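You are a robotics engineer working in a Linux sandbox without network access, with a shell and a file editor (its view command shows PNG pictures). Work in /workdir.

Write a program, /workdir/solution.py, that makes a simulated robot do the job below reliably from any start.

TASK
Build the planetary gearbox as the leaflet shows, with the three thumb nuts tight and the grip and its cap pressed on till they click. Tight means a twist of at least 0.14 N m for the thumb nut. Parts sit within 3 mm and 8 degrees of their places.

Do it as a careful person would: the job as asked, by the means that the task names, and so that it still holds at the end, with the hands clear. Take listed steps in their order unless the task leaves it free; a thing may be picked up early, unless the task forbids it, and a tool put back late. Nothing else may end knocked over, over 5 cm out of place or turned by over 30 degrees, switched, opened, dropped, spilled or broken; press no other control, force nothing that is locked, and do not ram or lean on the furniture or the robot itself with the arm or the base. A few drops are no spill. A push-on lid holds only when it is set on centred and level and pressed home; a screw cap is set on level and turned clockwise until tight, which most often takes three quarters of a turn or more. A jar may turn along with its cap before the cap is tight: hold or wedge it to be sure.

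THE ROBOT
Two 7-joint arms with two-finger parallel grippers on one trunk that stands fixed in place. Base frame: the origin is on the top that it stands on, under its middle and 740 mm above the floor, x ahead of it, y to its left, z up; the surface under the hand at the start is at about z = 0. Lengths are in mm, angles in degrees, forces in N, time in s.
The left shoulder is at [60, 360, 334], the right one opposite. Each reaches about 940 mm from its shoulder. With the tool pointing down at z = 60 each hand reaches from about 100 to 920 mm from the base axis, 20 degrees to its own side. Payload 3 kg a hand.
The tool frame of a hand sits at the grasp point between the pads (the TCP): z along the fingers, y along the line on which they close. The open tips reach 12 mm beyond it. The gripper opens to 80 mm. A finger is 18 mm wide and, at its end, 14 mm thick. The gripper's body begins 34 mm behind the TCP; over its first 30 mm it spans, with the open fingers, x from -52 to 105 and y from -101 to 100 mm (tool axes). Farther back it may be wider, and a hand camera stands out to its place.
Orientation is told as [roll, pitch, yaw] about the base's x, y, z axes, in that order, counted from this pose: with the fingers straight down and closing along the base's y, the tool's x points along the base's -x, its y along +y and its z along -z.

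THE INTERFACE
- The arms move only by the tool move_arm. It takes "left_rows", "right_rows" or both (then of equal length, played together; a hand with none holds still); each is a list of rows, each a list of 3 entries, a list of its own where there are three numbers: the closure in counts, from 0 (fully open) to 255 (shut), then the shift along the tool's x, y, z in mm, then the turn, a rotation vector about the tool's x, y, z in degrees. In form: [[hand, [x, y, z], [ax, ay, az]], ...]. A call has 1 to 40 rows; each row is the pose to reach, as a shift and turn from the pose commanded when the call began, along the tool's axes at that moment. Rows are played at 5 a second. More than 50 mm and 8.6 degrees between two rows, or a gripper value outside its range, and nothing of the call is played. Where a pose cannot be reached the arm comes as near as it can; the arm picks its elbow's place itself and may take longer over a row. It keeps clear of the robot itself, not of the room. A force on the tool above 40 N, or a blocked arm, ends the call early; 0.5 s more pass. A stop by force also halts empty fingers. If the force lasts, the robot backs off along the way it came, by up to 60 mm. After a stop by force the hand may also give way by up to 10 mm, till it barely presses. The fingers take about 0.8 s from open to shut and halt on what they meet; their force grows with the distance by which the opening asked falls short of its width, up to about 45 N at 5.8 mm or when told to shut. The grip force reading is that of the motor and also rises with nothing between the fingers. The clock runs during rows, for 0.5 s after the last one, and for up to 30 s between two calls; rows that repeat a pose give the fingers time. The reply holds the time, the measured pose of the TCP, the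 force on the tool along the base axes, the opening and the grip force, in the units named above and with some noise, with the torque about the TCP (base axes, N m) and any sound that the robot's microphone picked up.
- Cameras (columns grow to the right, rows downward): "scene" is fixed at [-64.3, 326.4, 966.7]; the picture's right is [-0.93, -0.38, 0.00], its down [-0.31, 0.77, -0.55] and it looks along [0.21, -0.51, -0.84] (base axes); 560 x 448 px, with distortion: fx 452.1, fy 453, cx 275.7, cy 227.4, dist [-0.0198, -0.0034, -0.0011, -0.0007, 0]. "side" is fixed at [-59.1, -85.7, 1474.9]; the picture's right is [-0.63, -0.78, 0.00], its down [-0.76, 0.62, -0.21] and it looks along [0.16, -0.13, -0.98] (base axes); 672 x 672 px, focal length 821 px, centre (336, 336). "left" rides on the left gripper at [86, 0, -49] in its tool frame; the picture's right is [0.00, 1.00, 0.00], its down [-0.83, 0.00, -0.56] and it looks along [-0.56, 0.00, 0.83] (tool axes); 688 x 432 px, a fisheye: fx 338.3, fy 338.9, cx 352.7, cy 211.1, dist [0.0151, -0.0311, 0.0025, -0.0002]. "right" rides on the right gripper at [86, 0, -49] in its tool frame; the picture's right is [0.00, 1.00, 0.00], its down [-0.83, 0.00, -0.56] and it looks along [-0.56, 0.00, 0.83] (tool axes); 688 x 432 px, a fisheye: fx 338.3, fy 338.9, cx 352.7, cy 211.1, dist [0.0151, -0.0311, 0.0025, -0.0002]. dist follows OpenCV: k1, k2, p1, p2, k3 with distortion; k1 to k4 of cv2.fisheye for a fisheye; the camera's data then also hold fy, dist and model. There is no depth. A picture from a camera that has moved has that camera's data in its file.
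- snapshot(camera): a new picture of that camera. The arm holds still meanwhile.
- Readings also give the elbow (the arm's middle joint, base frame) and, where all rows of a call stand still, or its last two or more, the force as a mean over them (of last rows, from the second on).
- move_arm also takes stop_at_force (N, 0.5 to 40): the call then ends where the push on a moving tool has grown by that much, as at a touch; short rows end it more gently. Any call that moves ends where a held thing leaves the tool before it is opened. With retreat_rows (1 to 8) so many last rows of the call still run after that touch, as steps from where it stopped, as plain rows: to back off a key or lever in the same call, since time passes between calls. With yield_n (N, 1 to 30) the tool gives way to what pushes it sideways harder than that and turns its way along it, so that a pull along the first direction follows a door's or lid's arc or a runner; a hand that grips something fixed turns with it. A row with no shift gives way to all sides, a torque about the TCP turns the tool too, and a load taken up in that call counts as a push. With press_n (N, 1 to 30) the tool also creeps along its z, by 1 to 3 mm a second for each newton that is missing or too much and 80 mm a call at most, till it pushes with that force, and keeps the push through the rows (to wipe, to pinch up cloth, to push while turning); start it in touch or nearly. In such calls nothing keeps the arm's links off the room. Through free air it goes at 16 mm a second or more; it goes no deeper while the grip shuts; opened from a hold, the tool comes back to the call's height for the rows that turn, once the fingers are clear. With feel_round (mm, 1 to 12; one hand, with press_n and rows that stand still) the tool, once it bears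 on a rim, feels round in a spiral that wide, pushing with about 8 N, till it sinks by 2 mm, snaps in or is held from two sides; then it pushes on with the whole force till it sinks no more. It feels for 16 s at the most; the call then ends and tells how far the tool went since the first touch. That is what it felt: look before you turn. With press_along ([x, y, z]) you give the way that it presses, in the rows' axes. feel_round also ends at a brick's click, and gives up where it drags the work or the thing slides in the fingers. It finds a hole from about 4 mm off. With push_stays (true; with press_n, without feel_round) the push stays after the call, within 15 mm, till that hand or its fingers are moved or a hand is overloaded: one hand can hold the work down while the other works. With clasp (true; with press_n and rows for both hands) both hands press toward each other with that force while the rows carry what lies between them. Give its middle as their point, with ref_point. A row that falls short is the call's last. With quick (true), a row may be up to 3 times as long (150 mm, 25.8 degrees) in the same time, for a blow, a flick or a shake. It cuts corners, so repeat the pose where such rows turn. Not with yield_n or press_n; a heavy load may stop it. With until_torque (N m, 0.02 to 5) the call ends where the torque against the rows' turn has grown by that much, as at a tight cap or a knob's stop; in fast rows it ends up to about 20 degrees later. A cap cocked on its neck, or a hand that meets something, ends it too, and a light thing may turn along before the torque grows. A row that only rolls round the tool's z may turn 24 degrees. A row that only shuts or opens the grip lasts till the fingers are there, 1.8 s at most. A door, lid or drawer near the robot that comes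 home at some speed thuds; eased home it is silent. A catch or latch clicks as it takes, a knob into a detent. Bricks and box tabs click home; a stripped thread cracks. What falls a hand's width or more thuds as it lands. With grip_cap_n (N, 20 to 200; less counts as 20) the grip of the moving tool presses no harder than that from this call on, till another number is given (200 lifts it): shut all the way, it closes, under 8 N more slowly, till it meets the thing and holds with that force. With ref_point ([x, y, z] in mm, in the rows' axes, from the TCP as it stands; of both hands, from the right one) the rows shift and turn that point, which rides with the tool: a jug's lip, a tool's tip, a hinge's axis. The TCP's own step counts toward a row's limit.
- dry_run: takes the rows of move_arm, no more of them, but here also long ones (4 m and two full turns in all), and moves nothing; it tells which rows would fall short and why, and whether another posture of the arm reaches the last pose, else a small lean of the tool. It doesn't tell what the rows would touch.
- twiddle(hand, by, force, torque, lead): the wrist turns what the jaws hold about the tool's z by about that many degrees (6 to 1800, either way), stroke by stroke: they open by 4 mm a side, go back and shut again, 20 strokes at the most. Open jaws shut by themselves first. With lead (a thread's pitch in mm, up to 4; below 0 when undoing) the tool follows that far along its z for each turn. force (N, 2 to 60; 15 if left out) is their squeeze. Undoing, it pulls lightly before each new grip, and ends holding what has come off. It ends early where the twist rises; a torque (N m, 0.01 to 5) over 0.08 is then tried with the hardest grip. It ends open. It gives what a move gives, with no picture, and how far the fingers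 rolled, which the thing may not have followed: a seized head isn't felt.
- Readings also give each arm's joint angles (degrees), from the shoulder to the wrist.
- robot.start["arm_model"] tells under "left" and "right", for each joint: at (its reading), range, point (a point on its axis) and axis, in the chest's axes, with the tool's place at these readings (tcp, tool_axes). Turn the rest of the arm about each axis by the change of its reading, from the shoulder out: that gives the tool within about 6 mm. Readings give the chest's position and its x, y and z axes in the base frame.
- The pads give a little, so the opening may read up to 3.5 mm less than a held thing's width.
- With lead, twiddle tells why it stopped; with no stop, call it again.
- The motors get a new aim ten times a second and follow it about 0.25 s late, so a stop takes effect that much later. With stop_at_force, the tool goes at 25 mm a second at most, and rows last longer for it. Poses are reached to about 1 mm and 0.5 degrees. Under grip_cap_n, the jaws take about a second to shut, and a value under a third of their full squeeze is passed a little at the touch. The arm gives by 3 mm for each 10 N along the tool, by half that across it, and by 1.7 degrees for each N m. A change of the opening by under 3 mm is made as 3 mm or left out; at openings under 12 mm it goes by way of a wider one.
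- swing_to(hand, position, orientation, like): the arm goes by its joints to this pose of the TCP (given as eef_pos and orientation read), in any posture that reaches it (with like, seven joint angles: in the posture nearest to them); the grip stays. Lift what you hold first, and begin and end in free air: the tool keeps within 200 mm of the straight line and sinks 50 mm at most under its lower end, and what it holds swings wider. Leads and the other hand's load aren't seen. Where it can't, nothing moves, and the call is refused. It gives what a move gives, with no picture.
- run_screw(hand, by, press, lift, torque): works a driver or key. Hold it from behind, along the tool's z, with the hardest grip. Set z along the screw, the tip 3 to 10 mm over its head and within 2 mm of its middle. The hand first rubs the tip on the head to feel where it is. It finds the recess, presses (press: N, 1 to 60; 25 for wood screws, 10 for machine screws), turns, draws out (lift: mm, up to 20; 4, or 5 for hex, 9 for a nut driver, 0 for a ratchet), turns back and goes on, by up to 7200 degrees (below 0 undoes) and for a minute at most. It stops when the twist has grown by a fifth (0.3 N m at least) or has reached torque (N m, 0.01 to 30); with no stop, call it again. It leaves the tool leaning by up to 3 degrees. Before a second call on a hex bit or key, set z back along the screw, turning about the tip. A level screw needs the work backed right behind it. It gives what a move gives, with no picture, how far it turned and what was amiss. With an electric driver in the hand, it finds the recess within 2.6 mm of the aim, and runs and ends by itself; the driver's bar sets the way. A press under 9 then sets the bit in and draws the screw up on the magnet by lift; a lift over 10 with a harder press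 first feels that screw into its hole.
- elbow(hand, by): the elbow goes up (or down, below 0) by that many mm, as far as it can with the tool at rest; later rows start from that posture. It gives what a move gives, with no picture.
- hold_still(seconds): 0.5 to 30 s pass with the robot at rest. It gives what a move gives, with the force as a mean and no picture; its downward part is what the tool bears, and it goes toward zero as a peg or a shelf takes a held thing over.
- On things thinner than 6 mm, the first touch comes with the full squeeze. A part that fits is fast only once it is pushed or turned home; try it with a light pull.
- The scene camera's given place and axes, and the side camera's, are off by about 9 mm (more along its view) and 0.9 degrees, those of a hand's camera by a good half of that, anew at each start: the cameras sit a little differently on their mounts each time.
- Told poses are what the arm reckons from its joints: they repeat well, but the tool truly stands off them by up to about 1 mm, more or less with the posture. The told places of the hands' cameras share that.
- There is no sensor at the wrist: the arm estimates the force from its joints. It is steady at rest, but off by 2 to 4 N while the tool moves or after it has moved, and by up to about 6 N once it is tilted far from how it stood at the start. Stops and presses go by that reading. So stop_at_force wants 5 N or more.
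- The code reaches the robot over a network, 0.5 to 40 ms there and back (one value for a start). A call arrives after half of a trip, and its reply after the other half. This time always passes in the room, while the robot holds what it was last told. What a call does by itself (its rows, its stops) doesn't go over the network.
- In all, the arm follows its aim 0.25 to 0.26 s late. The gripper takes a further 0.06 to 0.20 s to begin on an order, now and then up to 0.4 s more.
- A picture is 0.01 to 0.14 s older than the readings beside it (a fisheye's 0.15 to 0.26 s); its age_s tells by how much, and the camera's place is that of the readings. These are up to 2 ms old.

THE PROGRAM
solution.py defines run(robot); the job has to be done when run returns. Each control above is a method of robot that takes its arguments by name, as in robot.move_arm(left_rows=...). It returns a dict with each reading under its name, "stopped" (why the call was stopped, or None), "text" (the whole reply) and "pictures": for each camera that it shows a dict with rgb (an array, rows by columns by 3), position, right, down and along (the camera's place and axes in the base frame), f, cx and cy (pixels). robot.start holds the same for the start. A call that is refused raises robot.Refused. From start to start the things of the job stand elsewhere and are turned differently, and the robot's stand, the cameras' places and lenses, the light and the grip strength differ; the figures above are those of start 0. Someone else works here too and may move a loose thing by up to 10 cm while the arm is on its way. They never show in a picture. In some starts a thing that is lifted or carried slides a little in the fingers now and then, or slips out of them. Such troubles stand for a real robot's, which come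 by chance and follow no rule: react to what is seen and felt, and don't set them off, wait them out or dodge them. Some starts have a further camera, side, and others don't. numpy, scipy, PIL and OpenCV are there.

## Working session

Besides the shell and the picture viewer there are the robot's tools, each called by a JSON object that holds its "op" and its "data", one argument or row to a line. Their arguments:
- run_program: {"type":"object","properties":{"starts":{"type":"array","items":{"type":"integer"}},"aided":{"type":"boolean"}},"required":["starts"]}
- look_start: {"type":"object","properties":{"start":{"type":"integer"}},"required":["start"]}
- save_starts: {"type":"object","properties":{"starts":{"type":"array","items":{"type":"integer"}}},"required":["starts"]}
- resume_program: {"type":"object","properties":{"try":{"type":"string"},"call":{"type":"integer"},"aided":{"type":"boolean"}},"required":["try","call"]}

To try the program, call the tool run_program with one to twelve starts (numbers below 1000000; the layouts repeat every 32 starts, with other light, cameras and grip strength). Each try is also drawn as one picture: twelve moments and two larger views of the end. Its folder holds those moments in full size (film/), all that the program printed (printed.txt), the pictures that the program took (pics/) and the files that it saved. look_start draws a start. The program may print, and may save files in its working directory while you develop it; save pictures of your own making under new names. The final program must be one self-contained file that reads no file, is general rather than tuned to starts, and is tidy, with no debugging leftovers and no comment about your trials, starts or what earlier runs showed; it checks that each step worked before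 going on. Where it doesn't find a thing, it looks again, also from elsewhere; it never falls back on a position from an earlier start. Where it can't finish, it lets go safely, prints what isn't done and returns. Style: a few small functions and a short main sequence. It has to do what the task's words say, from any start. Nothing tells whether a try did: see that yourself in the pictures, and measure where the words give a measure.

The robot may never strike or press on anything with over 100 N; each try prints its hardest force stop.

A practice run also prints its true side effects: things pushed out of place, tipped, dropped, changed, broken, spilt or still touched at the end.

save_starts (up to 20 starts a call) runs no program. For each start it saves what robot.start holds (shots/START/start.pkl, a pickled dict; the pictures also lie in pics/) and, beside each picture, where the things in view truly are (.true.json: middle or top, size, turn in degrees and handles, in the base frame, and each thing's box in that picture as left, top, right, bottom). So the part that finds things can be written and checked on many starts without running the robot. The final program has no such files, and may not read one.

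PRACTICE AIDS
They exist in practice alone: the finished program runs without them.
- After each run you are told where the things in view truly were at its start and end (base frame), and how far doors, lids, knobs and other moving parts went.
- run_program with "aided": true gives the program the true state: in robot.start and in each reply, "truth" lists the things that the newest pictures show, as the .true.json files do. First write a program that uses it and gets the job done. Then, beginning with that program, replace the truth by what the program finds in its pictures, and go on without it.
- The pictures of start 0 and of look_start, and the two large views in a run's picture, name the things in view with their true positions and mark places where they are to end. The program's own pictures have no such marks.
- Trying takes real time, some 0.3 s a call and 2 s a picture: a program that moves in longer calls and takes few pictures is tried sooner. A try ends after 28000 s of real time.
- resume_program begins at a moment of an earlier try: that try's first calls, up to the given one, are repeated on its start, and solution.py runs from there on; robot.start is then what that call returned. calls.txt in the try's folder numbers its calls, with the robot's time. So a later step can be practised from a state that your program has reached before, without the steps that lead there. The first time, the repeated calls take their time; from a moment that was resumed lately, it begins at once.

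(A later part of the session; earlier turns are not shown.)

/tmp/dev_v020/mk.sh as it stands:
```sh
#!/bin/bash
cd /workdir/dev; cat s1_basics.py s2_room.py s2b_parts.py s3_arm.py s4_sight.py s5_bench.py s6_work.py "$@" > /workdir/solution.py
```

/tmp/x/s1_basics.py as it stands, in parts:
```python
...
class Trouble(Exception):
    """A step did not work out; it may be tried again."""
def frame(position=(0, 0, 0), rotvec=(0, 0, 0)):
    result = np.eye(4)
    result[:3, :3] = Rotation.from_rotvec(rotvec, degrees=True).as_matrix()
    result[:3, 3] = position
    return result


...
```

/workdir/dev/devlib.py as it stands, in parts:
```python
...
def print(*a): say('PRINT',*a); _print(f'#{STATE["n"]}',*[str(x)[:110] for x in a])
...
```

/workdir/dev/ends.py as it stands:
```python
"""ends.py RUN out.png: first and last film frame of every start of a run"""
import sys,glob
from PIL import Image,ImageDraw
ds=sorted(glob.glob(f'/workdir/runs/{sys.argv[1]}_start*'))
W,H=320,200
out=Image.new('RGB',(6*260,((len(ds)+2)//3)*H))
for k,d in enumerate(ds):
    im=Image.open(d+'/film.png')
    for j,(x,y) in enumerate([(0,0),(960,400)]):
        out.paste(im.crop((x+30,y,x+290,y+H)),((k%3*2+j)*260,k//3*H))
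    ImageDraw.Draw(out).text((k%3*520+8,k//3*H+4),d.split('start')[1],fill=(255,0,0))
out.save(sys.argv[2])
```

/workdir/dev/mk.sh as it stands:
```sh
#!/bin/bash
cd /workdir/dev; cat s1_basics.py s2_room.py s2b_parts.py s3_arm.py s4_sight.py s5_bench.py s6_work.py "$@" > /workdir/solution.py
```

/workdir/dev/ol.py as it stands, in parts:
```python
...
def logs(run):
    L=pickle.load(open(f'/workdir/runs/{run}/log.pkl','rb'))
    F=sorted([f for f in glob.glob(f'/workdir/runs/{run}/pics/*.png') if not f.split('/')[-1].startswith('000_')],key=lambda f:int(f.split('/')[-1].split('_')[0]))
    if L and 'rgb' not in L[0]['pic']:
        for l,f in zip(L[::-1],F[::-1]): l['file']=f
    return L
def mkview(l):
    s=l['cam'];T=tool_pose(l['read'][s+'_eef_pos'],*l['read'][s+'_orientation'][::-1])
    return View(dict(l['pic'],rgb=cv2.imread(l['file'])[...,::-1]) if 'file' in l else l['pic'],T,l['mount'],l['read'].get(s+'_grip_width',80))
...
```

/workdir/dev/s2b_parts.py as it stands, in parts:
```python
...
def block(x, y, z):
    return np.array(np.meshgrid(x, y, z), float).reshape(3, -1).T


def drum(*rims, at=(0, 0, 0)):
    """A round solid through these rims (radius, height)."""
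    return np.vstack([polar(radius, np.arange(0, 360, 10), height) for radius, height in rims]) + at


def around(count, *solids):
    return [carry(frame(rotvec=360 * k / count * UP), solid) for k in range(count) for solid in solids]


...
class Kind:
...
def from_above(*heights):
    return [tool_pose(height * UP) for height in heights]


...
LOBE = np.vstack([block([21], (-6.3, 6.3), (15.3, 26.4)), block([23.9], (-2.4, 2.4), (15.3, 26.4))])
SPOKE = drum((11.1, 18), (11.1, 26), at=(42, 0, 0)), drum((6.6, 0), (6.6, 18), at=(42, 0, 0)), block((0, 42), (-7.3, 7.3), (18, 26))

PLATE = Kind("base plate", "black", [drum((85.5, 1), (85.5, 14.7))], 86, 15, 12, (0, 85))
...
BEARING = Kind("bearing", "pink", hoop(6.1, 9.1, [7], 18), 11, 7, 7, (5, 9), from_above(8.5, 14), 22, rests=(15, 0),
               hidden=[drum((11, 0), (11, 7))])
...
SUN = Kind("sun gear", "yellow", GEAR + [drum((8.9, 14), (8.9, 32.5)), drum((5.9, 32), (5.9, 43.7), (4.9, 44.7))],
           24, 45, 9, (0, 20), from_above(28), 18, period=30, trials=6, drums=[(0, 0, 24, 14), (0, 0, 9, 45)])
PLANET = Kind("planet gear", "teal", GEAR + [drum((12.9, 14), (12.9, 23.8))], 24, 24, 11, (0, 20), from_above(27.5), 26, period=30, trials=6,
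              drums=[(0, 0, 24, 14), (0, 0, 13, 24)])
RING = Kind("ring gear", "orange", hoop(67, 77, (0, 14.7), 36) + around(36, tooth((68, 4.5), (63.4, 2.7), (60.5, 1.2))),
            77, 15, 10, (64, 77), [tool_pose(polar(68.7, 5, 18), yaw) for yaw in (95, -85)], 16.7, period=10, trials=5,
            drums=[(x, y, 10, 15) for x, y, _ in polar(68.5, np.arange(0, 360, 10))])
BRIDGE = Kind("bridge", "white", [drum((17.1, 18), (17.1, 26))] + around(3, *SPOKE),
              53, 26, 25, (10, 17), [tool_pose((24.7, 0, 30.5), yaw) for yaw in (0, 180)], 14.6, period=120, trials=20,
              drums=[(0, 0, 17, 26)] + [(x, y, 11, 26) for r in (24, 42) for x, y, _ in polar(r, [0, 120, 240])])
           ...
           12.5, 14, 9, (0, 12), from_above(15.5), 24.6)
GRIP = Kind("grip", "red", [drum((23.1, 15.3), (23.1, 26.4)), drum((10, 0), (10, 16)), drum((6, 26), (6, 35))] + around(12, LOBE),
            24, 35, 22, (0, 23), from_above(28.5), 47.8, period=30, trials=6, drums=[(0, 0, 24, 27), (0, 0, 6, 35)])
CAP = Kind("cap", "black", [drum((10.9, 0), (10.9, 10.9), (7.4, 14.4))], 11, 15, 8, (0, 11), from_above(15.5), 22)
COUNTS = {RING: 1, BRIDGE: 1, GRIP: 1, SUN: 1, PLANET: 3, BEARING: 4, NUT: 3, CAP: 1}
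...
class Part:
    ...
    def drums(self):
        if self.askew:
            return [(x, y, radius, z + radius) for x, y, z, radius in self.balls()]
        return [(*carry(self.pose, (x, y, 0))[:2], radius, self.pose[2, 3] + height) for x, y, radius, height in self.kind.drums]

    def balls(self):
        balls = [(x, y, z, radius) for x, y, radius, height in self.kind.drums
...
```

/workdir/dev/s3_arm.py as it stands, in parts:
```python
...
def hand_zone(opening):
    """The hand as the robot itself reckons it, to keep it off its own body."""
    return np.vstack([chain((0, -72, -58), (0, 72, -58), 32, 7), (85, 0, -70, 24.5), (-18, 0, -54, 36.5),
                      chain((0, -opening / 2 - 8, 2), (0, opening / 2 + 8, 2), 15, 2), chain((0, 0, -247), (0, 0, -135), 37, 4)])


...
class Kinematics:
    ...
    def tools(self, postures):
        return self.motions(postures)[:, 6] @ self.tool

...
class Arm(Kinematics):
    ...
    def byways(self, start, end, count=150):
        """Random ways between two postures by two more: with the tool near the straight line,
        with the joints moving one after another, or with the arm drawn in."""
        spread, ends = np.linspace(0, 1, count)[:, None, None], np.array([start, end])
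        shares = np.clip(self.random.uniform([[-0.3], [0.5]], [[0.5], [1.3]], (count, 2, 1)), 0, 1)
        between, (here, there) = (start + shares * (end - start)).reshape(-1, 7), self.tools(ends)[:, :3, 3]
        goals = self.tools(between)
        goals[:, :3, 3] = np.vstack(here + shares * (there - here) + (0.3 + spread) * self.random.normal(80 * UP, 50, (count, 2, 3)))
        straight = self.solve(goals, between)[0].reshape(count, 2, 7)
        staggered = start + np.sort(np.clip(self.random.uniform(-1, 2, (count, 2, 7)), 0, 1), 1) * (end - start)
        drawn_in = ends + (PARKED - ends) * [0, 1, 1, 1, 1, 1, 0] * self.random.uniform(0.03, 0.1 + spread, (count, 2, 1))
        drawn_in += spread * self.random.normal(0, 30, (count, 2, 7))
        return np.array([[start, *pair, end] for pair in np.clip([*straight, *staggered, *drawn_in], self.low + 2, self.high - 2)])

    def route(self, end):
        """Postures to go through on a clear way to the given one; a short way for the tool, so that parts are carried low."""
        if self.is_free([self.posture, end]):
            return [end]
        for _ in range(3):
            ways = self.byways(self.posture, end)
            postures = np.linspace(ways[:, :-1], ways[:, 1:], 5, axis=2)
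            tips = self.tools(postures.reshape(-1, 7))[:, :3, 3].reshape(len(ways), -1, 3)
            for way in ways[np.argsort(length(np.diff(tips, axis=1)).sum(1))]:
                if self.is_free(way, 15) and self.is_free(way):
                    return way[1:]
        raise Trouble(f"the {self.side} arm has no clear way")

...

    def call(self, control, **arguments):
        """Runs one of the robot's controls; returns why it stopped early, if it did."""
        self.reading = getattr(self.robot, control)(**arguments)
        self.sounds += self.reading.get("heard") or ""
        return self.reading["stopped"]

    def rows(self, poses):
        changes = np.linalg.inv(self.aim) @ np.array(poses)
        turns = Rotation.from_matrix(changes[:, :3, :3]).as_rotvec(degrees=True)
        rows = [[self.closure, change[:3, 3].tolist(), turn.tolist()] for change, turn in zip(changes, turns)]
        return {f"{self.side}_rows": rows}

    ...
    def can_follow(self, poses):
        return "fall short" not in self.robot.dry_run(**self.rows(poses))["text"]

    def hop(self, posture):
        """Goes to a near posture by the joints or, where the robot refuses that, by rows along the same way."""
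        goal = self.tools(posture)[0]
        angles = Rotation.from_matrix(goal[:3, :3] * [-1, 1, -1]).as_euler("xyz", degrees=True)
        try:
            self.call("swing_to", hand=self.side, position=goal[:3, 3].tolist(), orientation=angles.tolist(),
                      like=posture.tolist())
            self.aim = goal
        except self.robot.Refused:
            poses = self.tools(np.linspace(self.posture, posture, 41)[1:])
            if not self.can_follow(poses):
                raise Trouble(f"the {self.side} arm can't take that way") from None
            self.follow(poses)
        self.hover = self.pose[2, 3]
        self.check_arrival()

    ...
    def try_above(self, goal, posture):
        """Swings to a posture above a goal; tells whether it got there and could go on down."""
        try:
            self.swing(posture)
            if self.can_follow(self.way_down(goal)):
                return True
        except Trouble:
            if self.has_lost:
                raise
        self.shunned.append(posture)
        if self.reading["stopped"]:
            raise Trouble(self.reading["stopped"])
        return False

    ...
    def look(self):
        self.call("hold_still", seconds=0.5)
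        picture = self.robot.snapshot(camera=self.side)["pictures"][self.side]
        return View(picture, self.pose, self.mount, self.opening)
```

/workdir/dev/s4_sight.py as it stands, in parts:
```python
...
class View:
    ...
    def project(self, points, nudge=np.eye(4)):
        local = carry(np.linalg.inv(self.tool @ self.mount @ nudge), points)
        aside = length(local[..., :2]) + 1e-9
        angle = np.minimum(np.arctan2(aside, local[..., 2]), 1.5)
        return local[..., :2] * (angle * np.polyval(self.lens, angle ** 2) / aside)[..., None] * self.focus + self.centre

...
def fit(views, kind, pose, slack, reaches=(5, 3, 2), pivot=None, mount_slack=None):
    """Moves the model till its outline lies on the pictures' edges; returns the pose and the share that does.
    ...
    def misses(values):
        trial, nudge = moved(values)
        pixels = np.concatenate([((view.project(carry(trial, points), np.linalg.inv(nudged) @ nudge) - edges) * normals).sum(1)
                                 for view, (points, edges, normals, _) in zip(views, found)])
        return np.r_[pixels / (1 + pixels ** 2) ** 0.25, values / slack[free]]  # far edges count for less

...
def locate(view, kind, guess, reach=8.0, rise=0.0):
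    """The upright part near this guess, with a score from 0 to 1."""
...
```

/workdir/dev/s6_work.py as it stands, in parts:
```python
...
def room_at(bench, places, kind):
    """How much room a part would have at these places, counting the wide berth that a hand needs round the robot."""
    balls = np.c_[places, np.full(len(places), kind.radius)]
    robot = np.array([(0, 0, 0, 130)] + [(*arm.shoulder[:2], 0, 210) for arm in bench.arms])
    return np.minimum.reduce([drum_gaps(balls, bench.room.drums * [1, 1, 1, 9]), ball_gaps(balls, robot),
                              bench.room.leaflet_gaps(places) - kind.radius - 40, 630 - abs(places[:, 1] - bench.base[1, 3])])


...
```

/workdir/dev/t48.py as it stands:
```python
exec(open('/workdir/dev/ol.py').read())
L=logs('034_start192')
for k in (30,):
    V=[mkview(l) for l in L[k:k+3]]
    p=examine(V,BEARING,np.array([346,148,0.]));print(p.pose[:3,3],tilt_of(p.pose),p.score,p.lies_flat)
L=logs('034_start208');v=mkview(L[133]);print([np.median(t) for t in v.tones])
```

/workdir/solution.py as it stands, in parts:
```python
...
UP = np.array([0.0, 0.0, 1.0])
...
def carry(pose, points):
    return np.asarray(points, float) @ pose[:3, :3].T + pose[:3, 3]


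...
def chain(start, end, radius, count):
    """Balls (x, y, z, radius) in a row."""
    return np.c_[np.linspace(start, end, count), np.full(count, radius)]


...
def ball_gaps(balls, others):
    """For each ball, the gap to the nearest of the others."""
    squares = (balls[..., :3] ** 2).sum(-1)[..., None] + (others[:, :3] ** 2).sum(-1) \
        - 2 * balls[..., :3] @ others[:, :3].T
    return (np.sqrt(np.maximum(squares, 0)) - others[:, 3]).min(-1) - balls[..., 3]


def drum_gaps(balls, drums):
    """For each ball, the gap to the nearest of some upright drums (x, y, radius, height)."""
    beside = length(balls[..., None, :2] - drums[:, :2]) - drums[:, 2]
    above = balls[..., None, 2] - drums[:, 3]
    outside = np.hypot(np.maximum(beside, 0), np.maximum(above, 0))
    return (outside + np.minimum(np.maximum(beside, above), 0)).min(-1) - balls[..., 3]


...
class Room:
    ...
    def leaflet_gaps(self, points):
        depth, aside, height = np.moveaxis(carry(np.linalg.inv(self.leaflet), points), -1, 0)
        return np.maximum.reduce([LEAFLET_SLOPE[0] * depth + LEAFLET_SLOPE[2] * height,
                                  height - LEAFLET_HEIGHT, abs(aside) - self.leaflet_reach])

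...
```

```bash
cd /workdir/dev; python3 ends.py 035 /tmp/e.png; grep -n "force on the tool\|above 40\|blocked" ../runs/035_start30[16]/out.txt | cut -c1-330; grep -c "blocked" ../runs/035_*/out.txt
```

```text
../runs/035_start301/out.txt:301:#348 r move_ grip t387.0 [179.5, -89.2, 30.6] [-0.2, 42.0, 60.0] F [-1.8, 2.0, 0.0] Mz 0.26 w 36.8 {'stopped': 'stopped in row 1 (right hand): the force on the tool passed its limit at 40 N (the readings are from after the stop); the commanded pose is now the measured one'}
../runs/035_start301/out.txt:376:#421 l move_ grip t471.4 [379.3, -43.6, 29.2] [0.0, 0.2, -35.5] F [-1.7, 1.3, 3.1] Mz 0.15 w 25.2 {'stopped': 'stopped in row 1 (left hand): the force on the tool passed its limit at 40 N (the readings are from after the stop); the commanded pose is now the measured one'}
../runs/035_start306/out.txt:333:#375 r move_ lower stop_at_force=8 t411.6 [328.8, -56.5, 29.6] [0.1, 0.1, 34.7] F [1.0, -0.1, 1.2] Mz 0.01 w 16.0 {'stopped': 'stopped in row 6 (right hand): the force on the tool passed its limit at 40 N (the readings are from after the stop); the commanded pose is now the measured one'}
../runs/035_start192/out.txt:0
../runs/035_start208/out.txt:0
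../runs/035_start300/out.txt:0
../runs/035_start301/out.txt:0
../runs/035_start302/out.txt:0
../runs/035_start303/out.txt:0
../runs/035_start304/out.txt:0
../runs/035_start305/out.txt:0
../runs/035_start306/out.txt:0
../runs/035_start307/out.txt:0
../runs/035_start308/out.txt:0
../runs/035_start309/out.txt:0
```

View /tmp/e.png

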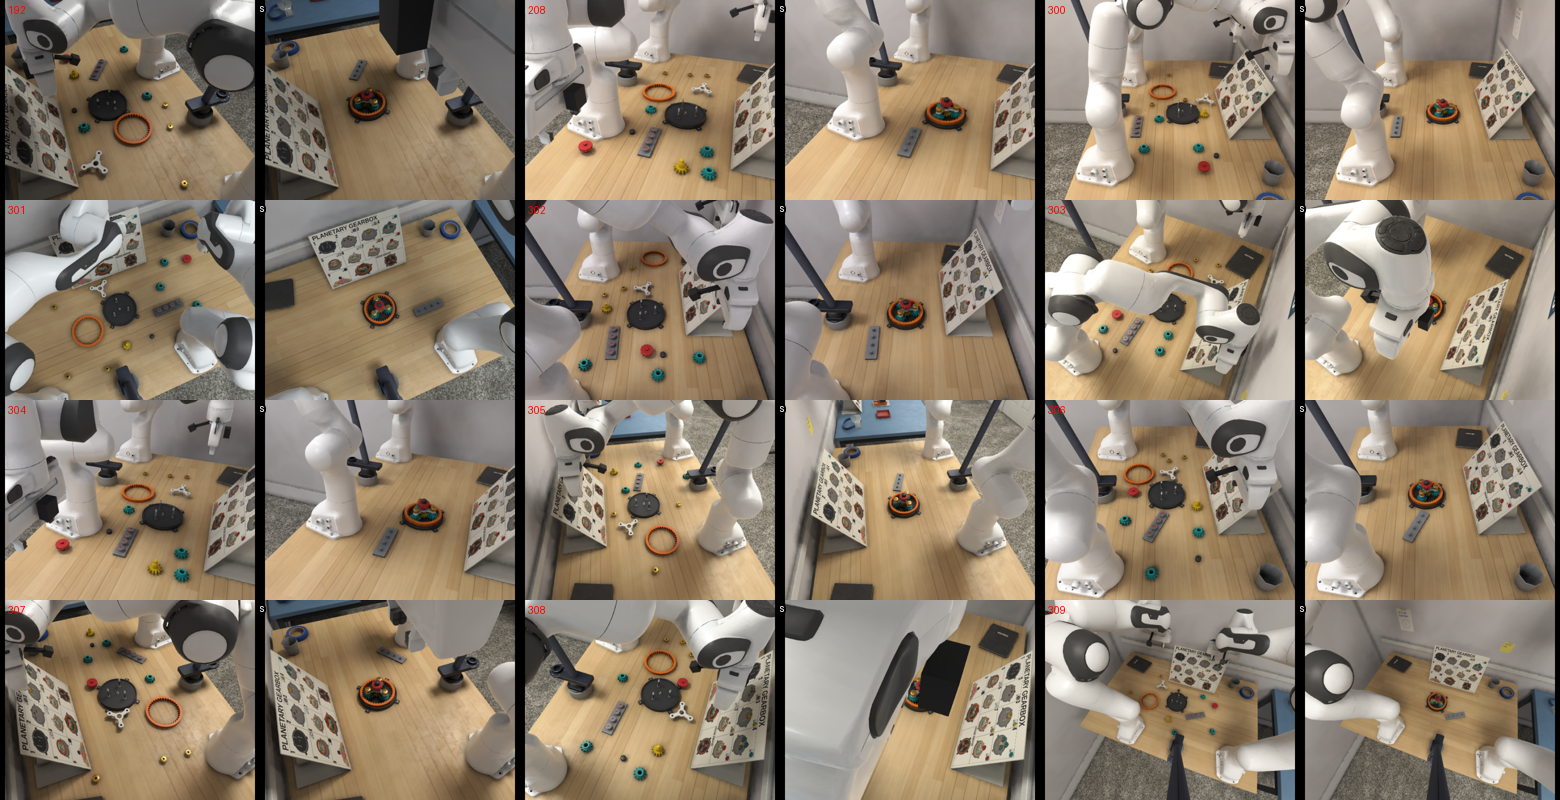

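```bash
cd /workdir/runs; sed -n 292,312p 035_start301/out.txt | cut -c1-250; echo; sed -n 360,384p 035_start301/out.txt | cut -c1-250; echo; sed -n 322,340p 035_start306/out.txt | cut -c1-250; grep -h "passed its limit" 030_*/out.txt 034_*/out.txt | cut -c1-150
```

```text
   fit pick_up planet gear at [ 207.55 -470.51   -1.08] yaw 3.1 tilt [0. 0.] moved [-0.03 -0.25 -1.08] in tool [-18.31  -0.25  25.6 ] share [1.   0.94]
#338 r move_ grip t371.1 [210.8, -471.9, 30.2] [0.1, 42.0, -26.5] F [-0.6, -0.6, 1.5] Mz -0.24 w 24.6 
#340 picture 63 pick_up q [  4  17 -32 163   9  46 -12]
   fit pick_up planet gear at [ 207.59 -470.67   -1.08] yaw 3.2 tilt [-0. -0.] moved [ 0.04 -0.15  0.  ] in tool [-18.38  -0.37  25.54] share [0.97]
#341 r move_ retreat t373.8 [230.2, -481.7, 101.3] [0.1, 42.0, -26.5] F [-0.2, 1.6, -0.2] Mz -0.17 w 24.6 
#342 r swing put_down t377.9 [190.8, -70.5, 102.4] [-0.2, 42.0, 60.0] F [-1.7, 0.7, -0.4] Mz 0.11 w 24.6 
#345 picture 64 put_down q [ 62  12   3 142   2  68   3]
#346 r move_ put_down stop_at_force=10 t384.1 [179.6, -89.1, 37.8] [-0.2, 42.0, 60.0] F [-1.3, 1.5, -0.8] Mz 0.22 w 24.6 
#347 r move_ put_down stop_at_force=6 t386.2 [179.6, -89.2, 30.7] [-0.2, 42.0, 60.0] F [-1.3, 3.4, 0.0] Mz 0.36 w 24.6 
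#348 r move_ grip t387.0 [179.5, -89.2, 30.6] [-0.2, 42.0, 60.0] F [-1.8, 2.0, 0.0] Mz 0.26 w 36.8 {'stopped': 'stopped in row 1 (right hand): the force on the tool passed its limit at 40 N (the readings are from after the stop); the commanded pose i
#349 r move_ retreat t389.2 [189.7, -70.3, 102.6] [-0.2, 42.0, 60.0] F [-1.8, 0.3, -0.2] Mz 0.02 w 36.8 
#350 r swing close_ups t392.5 [421.6, -359.7, 657.4] [-0.1, 0.0, 0.1] F [-0.1, 0.6, -1.1] Mz -0.15 w 36.8 
#351 l swing close_ups t395.0 [432.4, 86.0, 414.4] [0.0, 0.1, -45.2] F [-1.2, 1.2, 0.0] Mz 0.24 w 33.8 
#352 l swing close_ups t396.7 [177.8, -21.3, 182.5] [0.3, 0.3, -90.1] F [0.7, 0.3, 1.2] Mz 0.3 w 33.8 
#355 picture 65 close_ups q [ 70 -10   2 156   0  35 -17]
#356 l swing close_ups t399.8 [178.1, -91.7, 100.2] [0.1, 0.4, -90.0] F [-0.2, 1.5, 1.4] Mz 0.14 w 33.8 
#359 picture 66 close_ups q [ 71  12   4 144  -3  24 -13]
#360 l swing close_ups t402.9 [178.6, -90.3, 100.3] [0.2, 0.2, -45.0] F [-0.8, -0.5, 0.2] Mz 0.23 w 33.8 
#361 l swing close_ups t404.6 [179.7, -89.4, 100.2] [0.0, 0.1, -0.1] F [-0.2, 1.0, -0.3] Mz 0.29 w 33.8 
#364 picture 67 close_ups q [ 74  12   0 144   0  24  75]
#365 l swing close_ups t408.1 [178.5, -89.0, 98.4] [0.0, 0.1, -60.2] F [0.6, 1.1, -0.7] Mz 0.13 w 33.8 

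#407 picture 75 pick_up q [ 38  20   0 157  -1   4 -16]
   fit pick_up ring gear at [297.81  84.29  -0.23] yaw 0.4 tilt [0. 0.] moved [-0.02 -0.35 -0.23] in tool [ -0.25 -68.89  18.65] share [0.88 0.76]
#408 l move_ grip t456.9 [354.0, 124.2, 18.3] [-0.1, 0.1, -54.8] F [-0.5, -0.1, 3.0] Mz 0.31 w 16.0 
#410 picture 76 pick_up q [ 38  20   0 157  -1   4 -15]
   fit pick_up ring gear at [298.18  84.48  -0.23] yaw 0.5 tilt [0. 0.] moved [0.37 0.09 0.  ] in tool [ -0.4  -68.53  18.65] share [0.72]
#411 l move_ retreat t460.2 [353.9, 124.4, 125.1] [-0.1, 0.1, -54.8] F [0.4, 0.1, -2.8] Mz 0.27 w 16.0 
#413 picture 77 see_hold q [ 37  -3   2 160   0  23 -16]
   fit see_hold ring gear at [298.11  84.5  106.5 ] yaw 0.5 tilt [-0.08 -0.06] moved [-0.   -0.    0.15] in tool [ -0.4  -68.53  18.5 ] share [0.85]
   fit see_hold ring gear at [298.11  84.5  106.53] yaw 0.4 tilt [-0.08 -0.06] moved [-0.   -0.    0.04] in tool [ -0.4  -68.53  18.46] share [0.85]
#414 l swing insert t463.9 [379.7, -42.7, 132.0] [-0.1, 0.3, -35.5] F [-1.2, -0.6, 0.2] Mz 0.27 w 16.0 
#417 picture 78 see_hold q [ 50  14   1 135   0  32  16]
   fit see_hold ring gear at [340.13 -98.8  113.64] yaw 19.7 tilt [ 0.16 -0.12] moved [-0.    0.   -0.02] in tool [ -0.4  -68.53  18.48] share [0.86]
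   fit see_hold ring gear at [340.13 -98.8  113.64] yaw 19.8 tilt [ 0.16 -0.12] moved [ 0. -0.  0.] in tool [ -0.4  -68.53  18.48] share [0.86]
#418 l move_ lower t467.0 [379.5, -43.4, 52.6] [-0.1, 0.3, -35.5] F [0.5, -0.3, 1.5] Mz 0.15 w 16.0 
#419 l move_ lower stop_at_force=12 t468.9 [379.5, -43.7, 33.8] [-0.1, 0.3, -35.5] F [-2.7, 1.1, 0.6] Mz 0.21 w 16.0 
#420 l move_ lower stop_at_force=8 t470.6 [379.6, -43.8, 30.0] [-0.1, 0.2, -35.5] F [-1.3, -0.4, 4.5] Mz 0.31 w 16.0 
#421 l move_ grip t471.4 [379.3, -43.6, 29.2] [0.0, 0.2, -35.5] F [-1.7, 1.3, 3.1] Mz 0.15 w 25.2 {'stopped': 'stopped in row 1 (left hand): the force on the tool passed its limit at 40 N (the readings are from after the stop); the commanded pose is 
#422 l move_ retreat t473.4 [379.2, -43.6, 132.2] [-0.1, 0.1, -35.5] F [-0.9, 2.8, -1.0] Mz 0.27 w 25.2 
#423 l swing close_ups t475.1 [340.7, -101.5, 97.1] [0.2, 0.3, -60.3] F [1.4, 0.5, 2.2] Mz 0.3 w 25.2 
#426 picture 79 close_ups q [ 57  21   2 129  -1  30   0]
   fit look_at_seat ring gear at [339.88 -99.58  11.93] yaw -0.4 tilt [0. 0.] moved [ 0.04  0.18 -0.38] in tool [ 1.89 -0.03 85.68] share [0.82]
CHECKPOINT 426 seat 9 bridge
PLAN bridge [476.74 -48.03   0.  ] 0.99 left cost 1.4 lean 0 open 26.6 suits True
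#427 l move_ grip t477.7 [340.8, -101.4, 97.5] [0.1, 0.1, -60.1] F [1.1, 0.4, 2.5] Mz 0.24 w 25.2 
#428 l swing approach t479.6 [452.6, -50.5, 122.1] [0.1, 0.1, 6.0] F [-1.4, 0.2, 0.3] Mz 0.35 w 25.2 

   fit pick_up ring gear at [155.02 149.45  -1.24] yaw 6.7 tilt [ 0. -0.] moved [ 0.71 -0.12  0.  ] in tool [-0.74 68.99 18.76] share [0.79]
#366 r move_ retreat t401.5 [220.2, 126.8, 125.6] [0.0, 0.1, 71.9] F [-0.3, -1.7, 0.2] Mz -0.15 w 16.0 
#368 picture 68 see_hold q [ 68  14   4 135  -2  31   1]
   fit see_hold ring gear at [154.75 149.14 106.82] yaw 6.7 tilt [-0.1   0.03] moved [-0.    0.    0.18] in tool [-0.74 68.99 18.58] share [0.83]
   fit see_hold ring gear at [154.75 149.14 106.82] yaw 6.9 tilt [-0.1   0.03] moved [-0.  0.  0.] in tool [-0.74 68.99 18.58] share [0.85]
#369 r swing insert t405.1 [329.0, -55.7, 131.8] [0.2, 0.1, 34.7] F [-0.6, 0.6, 1.5] Mz -0.08 w 16.0 
#372 picture 69 see_hold q [ 56  -1  -7 155   0  25  14]
   fit see_hold ring gear at [290.27   1.38 113.37] yaw -30.3 tilt [ 0.14 -0.03] moved [-0.    0.   -0.09] in tool [-0.74 68.99 18.67] share [0.85]
   fit see_hold ring gear at [290.27   1.38 113.39] yaw -30.3 tilt [ 0.14 -0.03] moved [ 0.   -0.    0.02] in tool [-0.74 68.99 18.65] share [0.85]
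#373 r move_ lower t407.3 [329.4, -54.7, 52.6] [0.2, 0.1, 34.7] F [0.9, -0.9, 0.7] Mz -0.08 w 16.0 
#374 r move_ lower stop_at_force=12 t410.0 [329.0, -56.1, 32.7] [0.2, 0.1, 34.7] F [1.1, 0.7, 0.0] Mz -0.01 w 16.0 
#375 r move_ lower stop_at_force=8 t411.6 [328.8, -56.5, 29.6] [0.1, 0.1, 34.7] F [1.0, -0.1, 1.2] Mz 0.01 w 16.0 {'stopped': 'stopped in row 6 (right hand): the force on the tool passed its limit at 40 N (the readings are from after the stop); the c
#376 r move_ grip t412.9 [328.8, -56.5, 29.6] [0.1, 0.1, 34.7] F [1.4, 0.1, 1.1] Mz 0.01 w 25.2 
#377 r move_ retreat t414.9 [329.5, -55.9, 132.2] [0.2, 0.1, 34.7] F [0.5, 1.5, 0.0] Mz -0.08 w 25.2 
#378 r swing close_ups t416.5 [291.0, 2.6, 95.7] [-0.3, 0.4, 60.3] F [-1.4, -1.5, 2.2] Mz -0.14 w 25.2 
#381 picture 70 close_ups q [ 58   9  -1 150   0  21  -2]
   fit look_at_seat ring gear at [289.27  -0.01  11.11] yaw -0.5 tilt [0. 0.] moved [-0.99 -0.79 -0.06] in tool [ 2.65  0.63 84.7 ] share [0.72]
CHECKPOINT 381 seat 9 bridge
PLAN bridge [312.46 134.61   0.  ] 0.98 right cost 1.7 lean 0 open 26.6 suits True
```

```bash
cd /workdir/dev; python3 - <<'E'
def sub(f,a,b):
    s=open(f).read(); assert s.count(a)==1,(f,a,s.count(a)); open(f,'w').write(s.replace(a,b))
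sub('s3_arm.py','''    def call(self, control, **arguments):
        """Runs one of the robot's controls; returns why it stopped early, if it did."""
        self.reading = getattr(self.robot, control)(**arguments)
''','''    def ask(self, control, **arguments):
        try:
            return getattr(self.robot, control)(**arguments)
        except self.robot.Refused as refusal:
            raise Trouble(f"{control} was refused ({refusal})") from None

    def call(self, control, **arguments):
        """Runs one of the robot's controls; returns why it stopped early, if it did."""
        self.reading = self.ask(control, **arguments)
''')
sub('s3_arm.py','''self.robot.dry_run(**self.rows(poses))["text"]''','''self.ask("dry_run", **self.rows(poses))["text"]''')
sub('s3_arm.py','''        except self.robot.Refused:
            poses = self.tools(np.linspace(self.posture, posture, 41)[1:])
            if not self.can_follow(poses):
                raise Trouble(f"the {self.side} arm can't take that way") from None
''','''        except Trouble:
            poses = self.tools(np.linspace(self.posture, posture, 41)[1:])
            if not self.can_follow(poses):
                raise
''')
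sub('s3_arm.py','''self.robot.snapshot(camera=self.side)["pictures"]''','''self.ask("snapshot", camera=self.side)["pictures"]''')
E
./mk.sh; cat > t49.py <<'E'
exec(open('/workdir/dev/ol.py').read())
L=logs('035_start307');v=mkview(L[40]);cam=(v.tool@v.mount)[:3,3];rng=np.random.default_rng(0)
import traceback,collections
res=collections.Counter()
for k in range(150):
    kind=[RING,BRIDGE,SUN,BEARING,GRIP][k%5]
    pose=frame(cam+rng.normal(0,[3,20,60,600][k%4],3),Rotation.random(random_state=k).as_rotvec(degrees=True))
    try: fit([v],kind,pose,[5,5,5,10,10,10],(8,));res[kind.name,'ok']+=1
    except Exception as e: res[kind.name,repr(e)[:150]]+=1
    try: locate(v,kind,frame(pose[:3,3]));res[kind.name,'loc ok']+=1
    except Exception as e: res[kind.name,'loc',repr(e)[:150]]+=1
for k,n in res.items(): print(k,n)
E
time timeout 500 python3 t49.py
```

```text
('ring gear', 'ok') 30
('ring gear', 'loc ok') 30
('bridge', 'ok') 30
('bridge', 'loc ok') 30
('sun gear', 'ok') 30
('sun gear', 'loc ok') 30
('bearing', 'ok') 30
('bearing', 'loc ok') 30
('grip', 'ok') 30
('grip', 'loc ok') 30
real	0m24.289s
user	0m24.123s
sys	0m0.989s
```

```bash
cd /workdir; awk 'length>125{print FILENAME": "FNR": "length}' dev/s[1-6]*_*.py; python3 - <<'E'
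import ast,re,collections
src=open('/workdir/solution.py').read();t=ast.parse(src)
names=collections.Counter(re.findall(r'[A-Za-z_][A-Za-z_0-9]*',src))
defs=set()
for n in ast.walk(t):
    if isinstance(n,(ast.FunctionDef,ast.ClassDef)): defs.add(n.name)
    elif isinstance(n,ast.Name) and isinstance(n.ctx,ast.Store): defs.add(n.id)
    elif isinstance(n,ast.Attribute) and isinstance(n.ctx,ast.Store): defs.add(n.attr)
    elif isinstance(n,ast.arg): defs.add(n.arg)
print([d for d in defs if names[d]<2]); print(len(src.splitlines()))
print(sorted([(n.end_lineno-n.lineno+1,n.name) for n in ast.walk(t) if isinstance(n,ast.FunctionDef)])[-10:])
E
grep -n "open(\|pickle\|truth\|print(" solution.py
```

```text
dev/s2b_parts.py: 57: 132
dev/s2b_parts.py: 66: 141
dev/s2b_parts.py: 76: 130
dev/s2b_parts.py: 105: 129
dev/s3_arm.py: 23: 129
dev/s3_arm.py: 216: 133
dev/s3_arm.py: 221: 131
dev/s3_arm.py: 224: 126
dev/s4_sight.py: 191: 127
dev/s6_work.py: 183: 126
['run', '__post_init__']
1527
[(19, '__init__'), (19, 'build'), (19, 'calibrate'), (19, 'put_down'), (20, 'survey'), (22, 'find_edges'), (23, 'options'), (25, 'approach'), (28, 'fit'), (32, 'pick_up')]
1507:            print(f"Trying again, since {trouble}.")
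1524:        print("The gearbox is built.")
1526:        print(f"Stopped, since {trouble}. Not done:", ", ".join(seat.kind.name for seat in SEATS[len(bench.built):]))
```

```bash
cd /workdir/dev; python3 - <<'E'
def sub(f,a,b):
    s=open(f).read(); assert s.count(a)==1,(f,a,s.count(a)); open(f,'w').write(s.replace(a,b))
sub('s2b_parts.py','''SPOKE = drum((11.1, 18), (11.1, 26), at=(42, 0, 0)), drum((6.6, 0), (6.6, 18), at=(42, 0, 0)), block((0, 42), (-7.3, 7.3), (18, 26))
''','''SPOKE = [drum((11.1, 18), (11.1, 26), at=(42, 0, 0)), drum((6.6, 0), (6.6, 18), at=(42, 0, 0)),
         block((0, 42), (-7.3, 7.3), (18, 26))]
''')
sub('s2b_parts.py','''drum((12.9, 14), (12.9, 23.8))], 24, 24, 11, (0, 20), from_above(27.5), 26, period=30, trials=6,
              drums=''','''drum((12.9, 14), (12.9, 23.8))],
              24, 24, 11, (0, 20), from_above(27.5), 26, period=30, trials=6, drums=''')
sub('s2b_parts.py','''GRIP = Kind("grip", "red", [drum((23.1, 15.3), (23.1, 26.4)), drum((10, 0), (10, 16)), drum((6, 26), (6, 35))] + around(12, LOBE),
''','''GRIP = Kind("grip", "red",
            [drum((23.1, 15.3), (23.1, 26.4)), drum((10, 0), (10, 16)), drum((6, 26), (6, 35))] + around(12, LOBE),
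''')
sub('s2b_parts.py','''        return [(*carry(self.pose, (x, y, 0))[:2], radius, self.pose[2, 3] + height) for x, y, radius, height in self.kind.drums]
''','''        return [(*carry(self.pose, (x, y, 0))[:2], radius, self.pose[2, 3] + height)
                for x, y, radius, height in self.kind.drums]
''')
sub('s3_arm.py','''(-18, 0, -54, 36.5),
                      chain((0, -opening / 2 - 8, 2), (0, opening / 2 + 8, 2), 15, 2), chain((0, 0, -247), (0, 0, -135), 37, 4)])''','''(-18, 0, -54, 36.5),
                      chain((0, -opening / 2 - 8, 2), (0, opening / 2 + 8, 2), 15, 2),
                      chain((0, 0, -247), (0, 0, -135), 37, 4)])''')
sub('s3_arm.py','''        goals[:, :3, 3] = np.vstack(here + shares * (there - here) + (0.3 + spread) * self.random.normal(80 * UP, 50, (count, 2, 3)))
''','''        aside = (0.3 + spread) * self.random.normal(80 * UP, 50, (count, 2, 3))
        goals[:, :3, 3] = np.vstack(here + shares * (there - here) + aside)
''')
sub('s3_arm.py','''        return np.array([[start, *pair, end] for pair in np.clip([*straight, *staggered, *drawn_in], self.low + 2, self.high - 2)])
''','''        pairs = np.clip([*straight, *staggered, *drawn_in], self.low + 2, self.high - 2)
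        return np.array([[start, *pair, end] for pair in pairs])
''')
sub('s3_arm.py','''"""Postures to go through on a clear way to the given one; a short way for the tool, so that parts are carried low."""''','''"""Postures to go through on a clear way to the given one, as short a way for the tool as can be found."""''')
sub('s4_sight.py','''        pixels = np.concatenate([((view.project(carry(trial, points), np.linalg.inv(nudged) @ nudge) - edges) * normals).sum(1)
''','''        further = np.linalg.inv(nudged) @ nudge
        pixels = np.concatenate([((view.project(carry(trial, points), further) - edges) * normals).sum(1)
''')
sub('s6_work.py','''    return np.minimum.reduce([drum_gaps(balls, bench.room.drums * [1, 1, 1, 9]), ball_gaps(balls, robot),
                              bench.room.leaflet_gaps(places) - kind.radius - 40, 630 - abs(places[:, 1] - bench.base[1, 3])])''','''    return np.minimum.reduce([drum_gaps(balls, bench.room.drums * [1, 1, 1, 9]), ball_gaps(balls, robot),
                              bench.room.leaflet_gaps(places) - kind.radius - 40,
                              630 - abs(places[:, 1] - bench.base[1, 3])])''')
E
./mk.sh; awk 'length>125{print FNR": "length}' ../solution.py; cd ..; python3 -c "import solution; print('ok')"; cd dev; python3 t48.py; mkdir -p old/v036; cp s[1-6]*_*.py old/v036/; cp ../solution.py old/v036/solution.py
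```

```text
ok
[346. 148.   0.] 0.0 0.8109231139744315 True
[np.float32(0.0025124587), np.float32(0.05701598), np.float32(0.18534122)]
```

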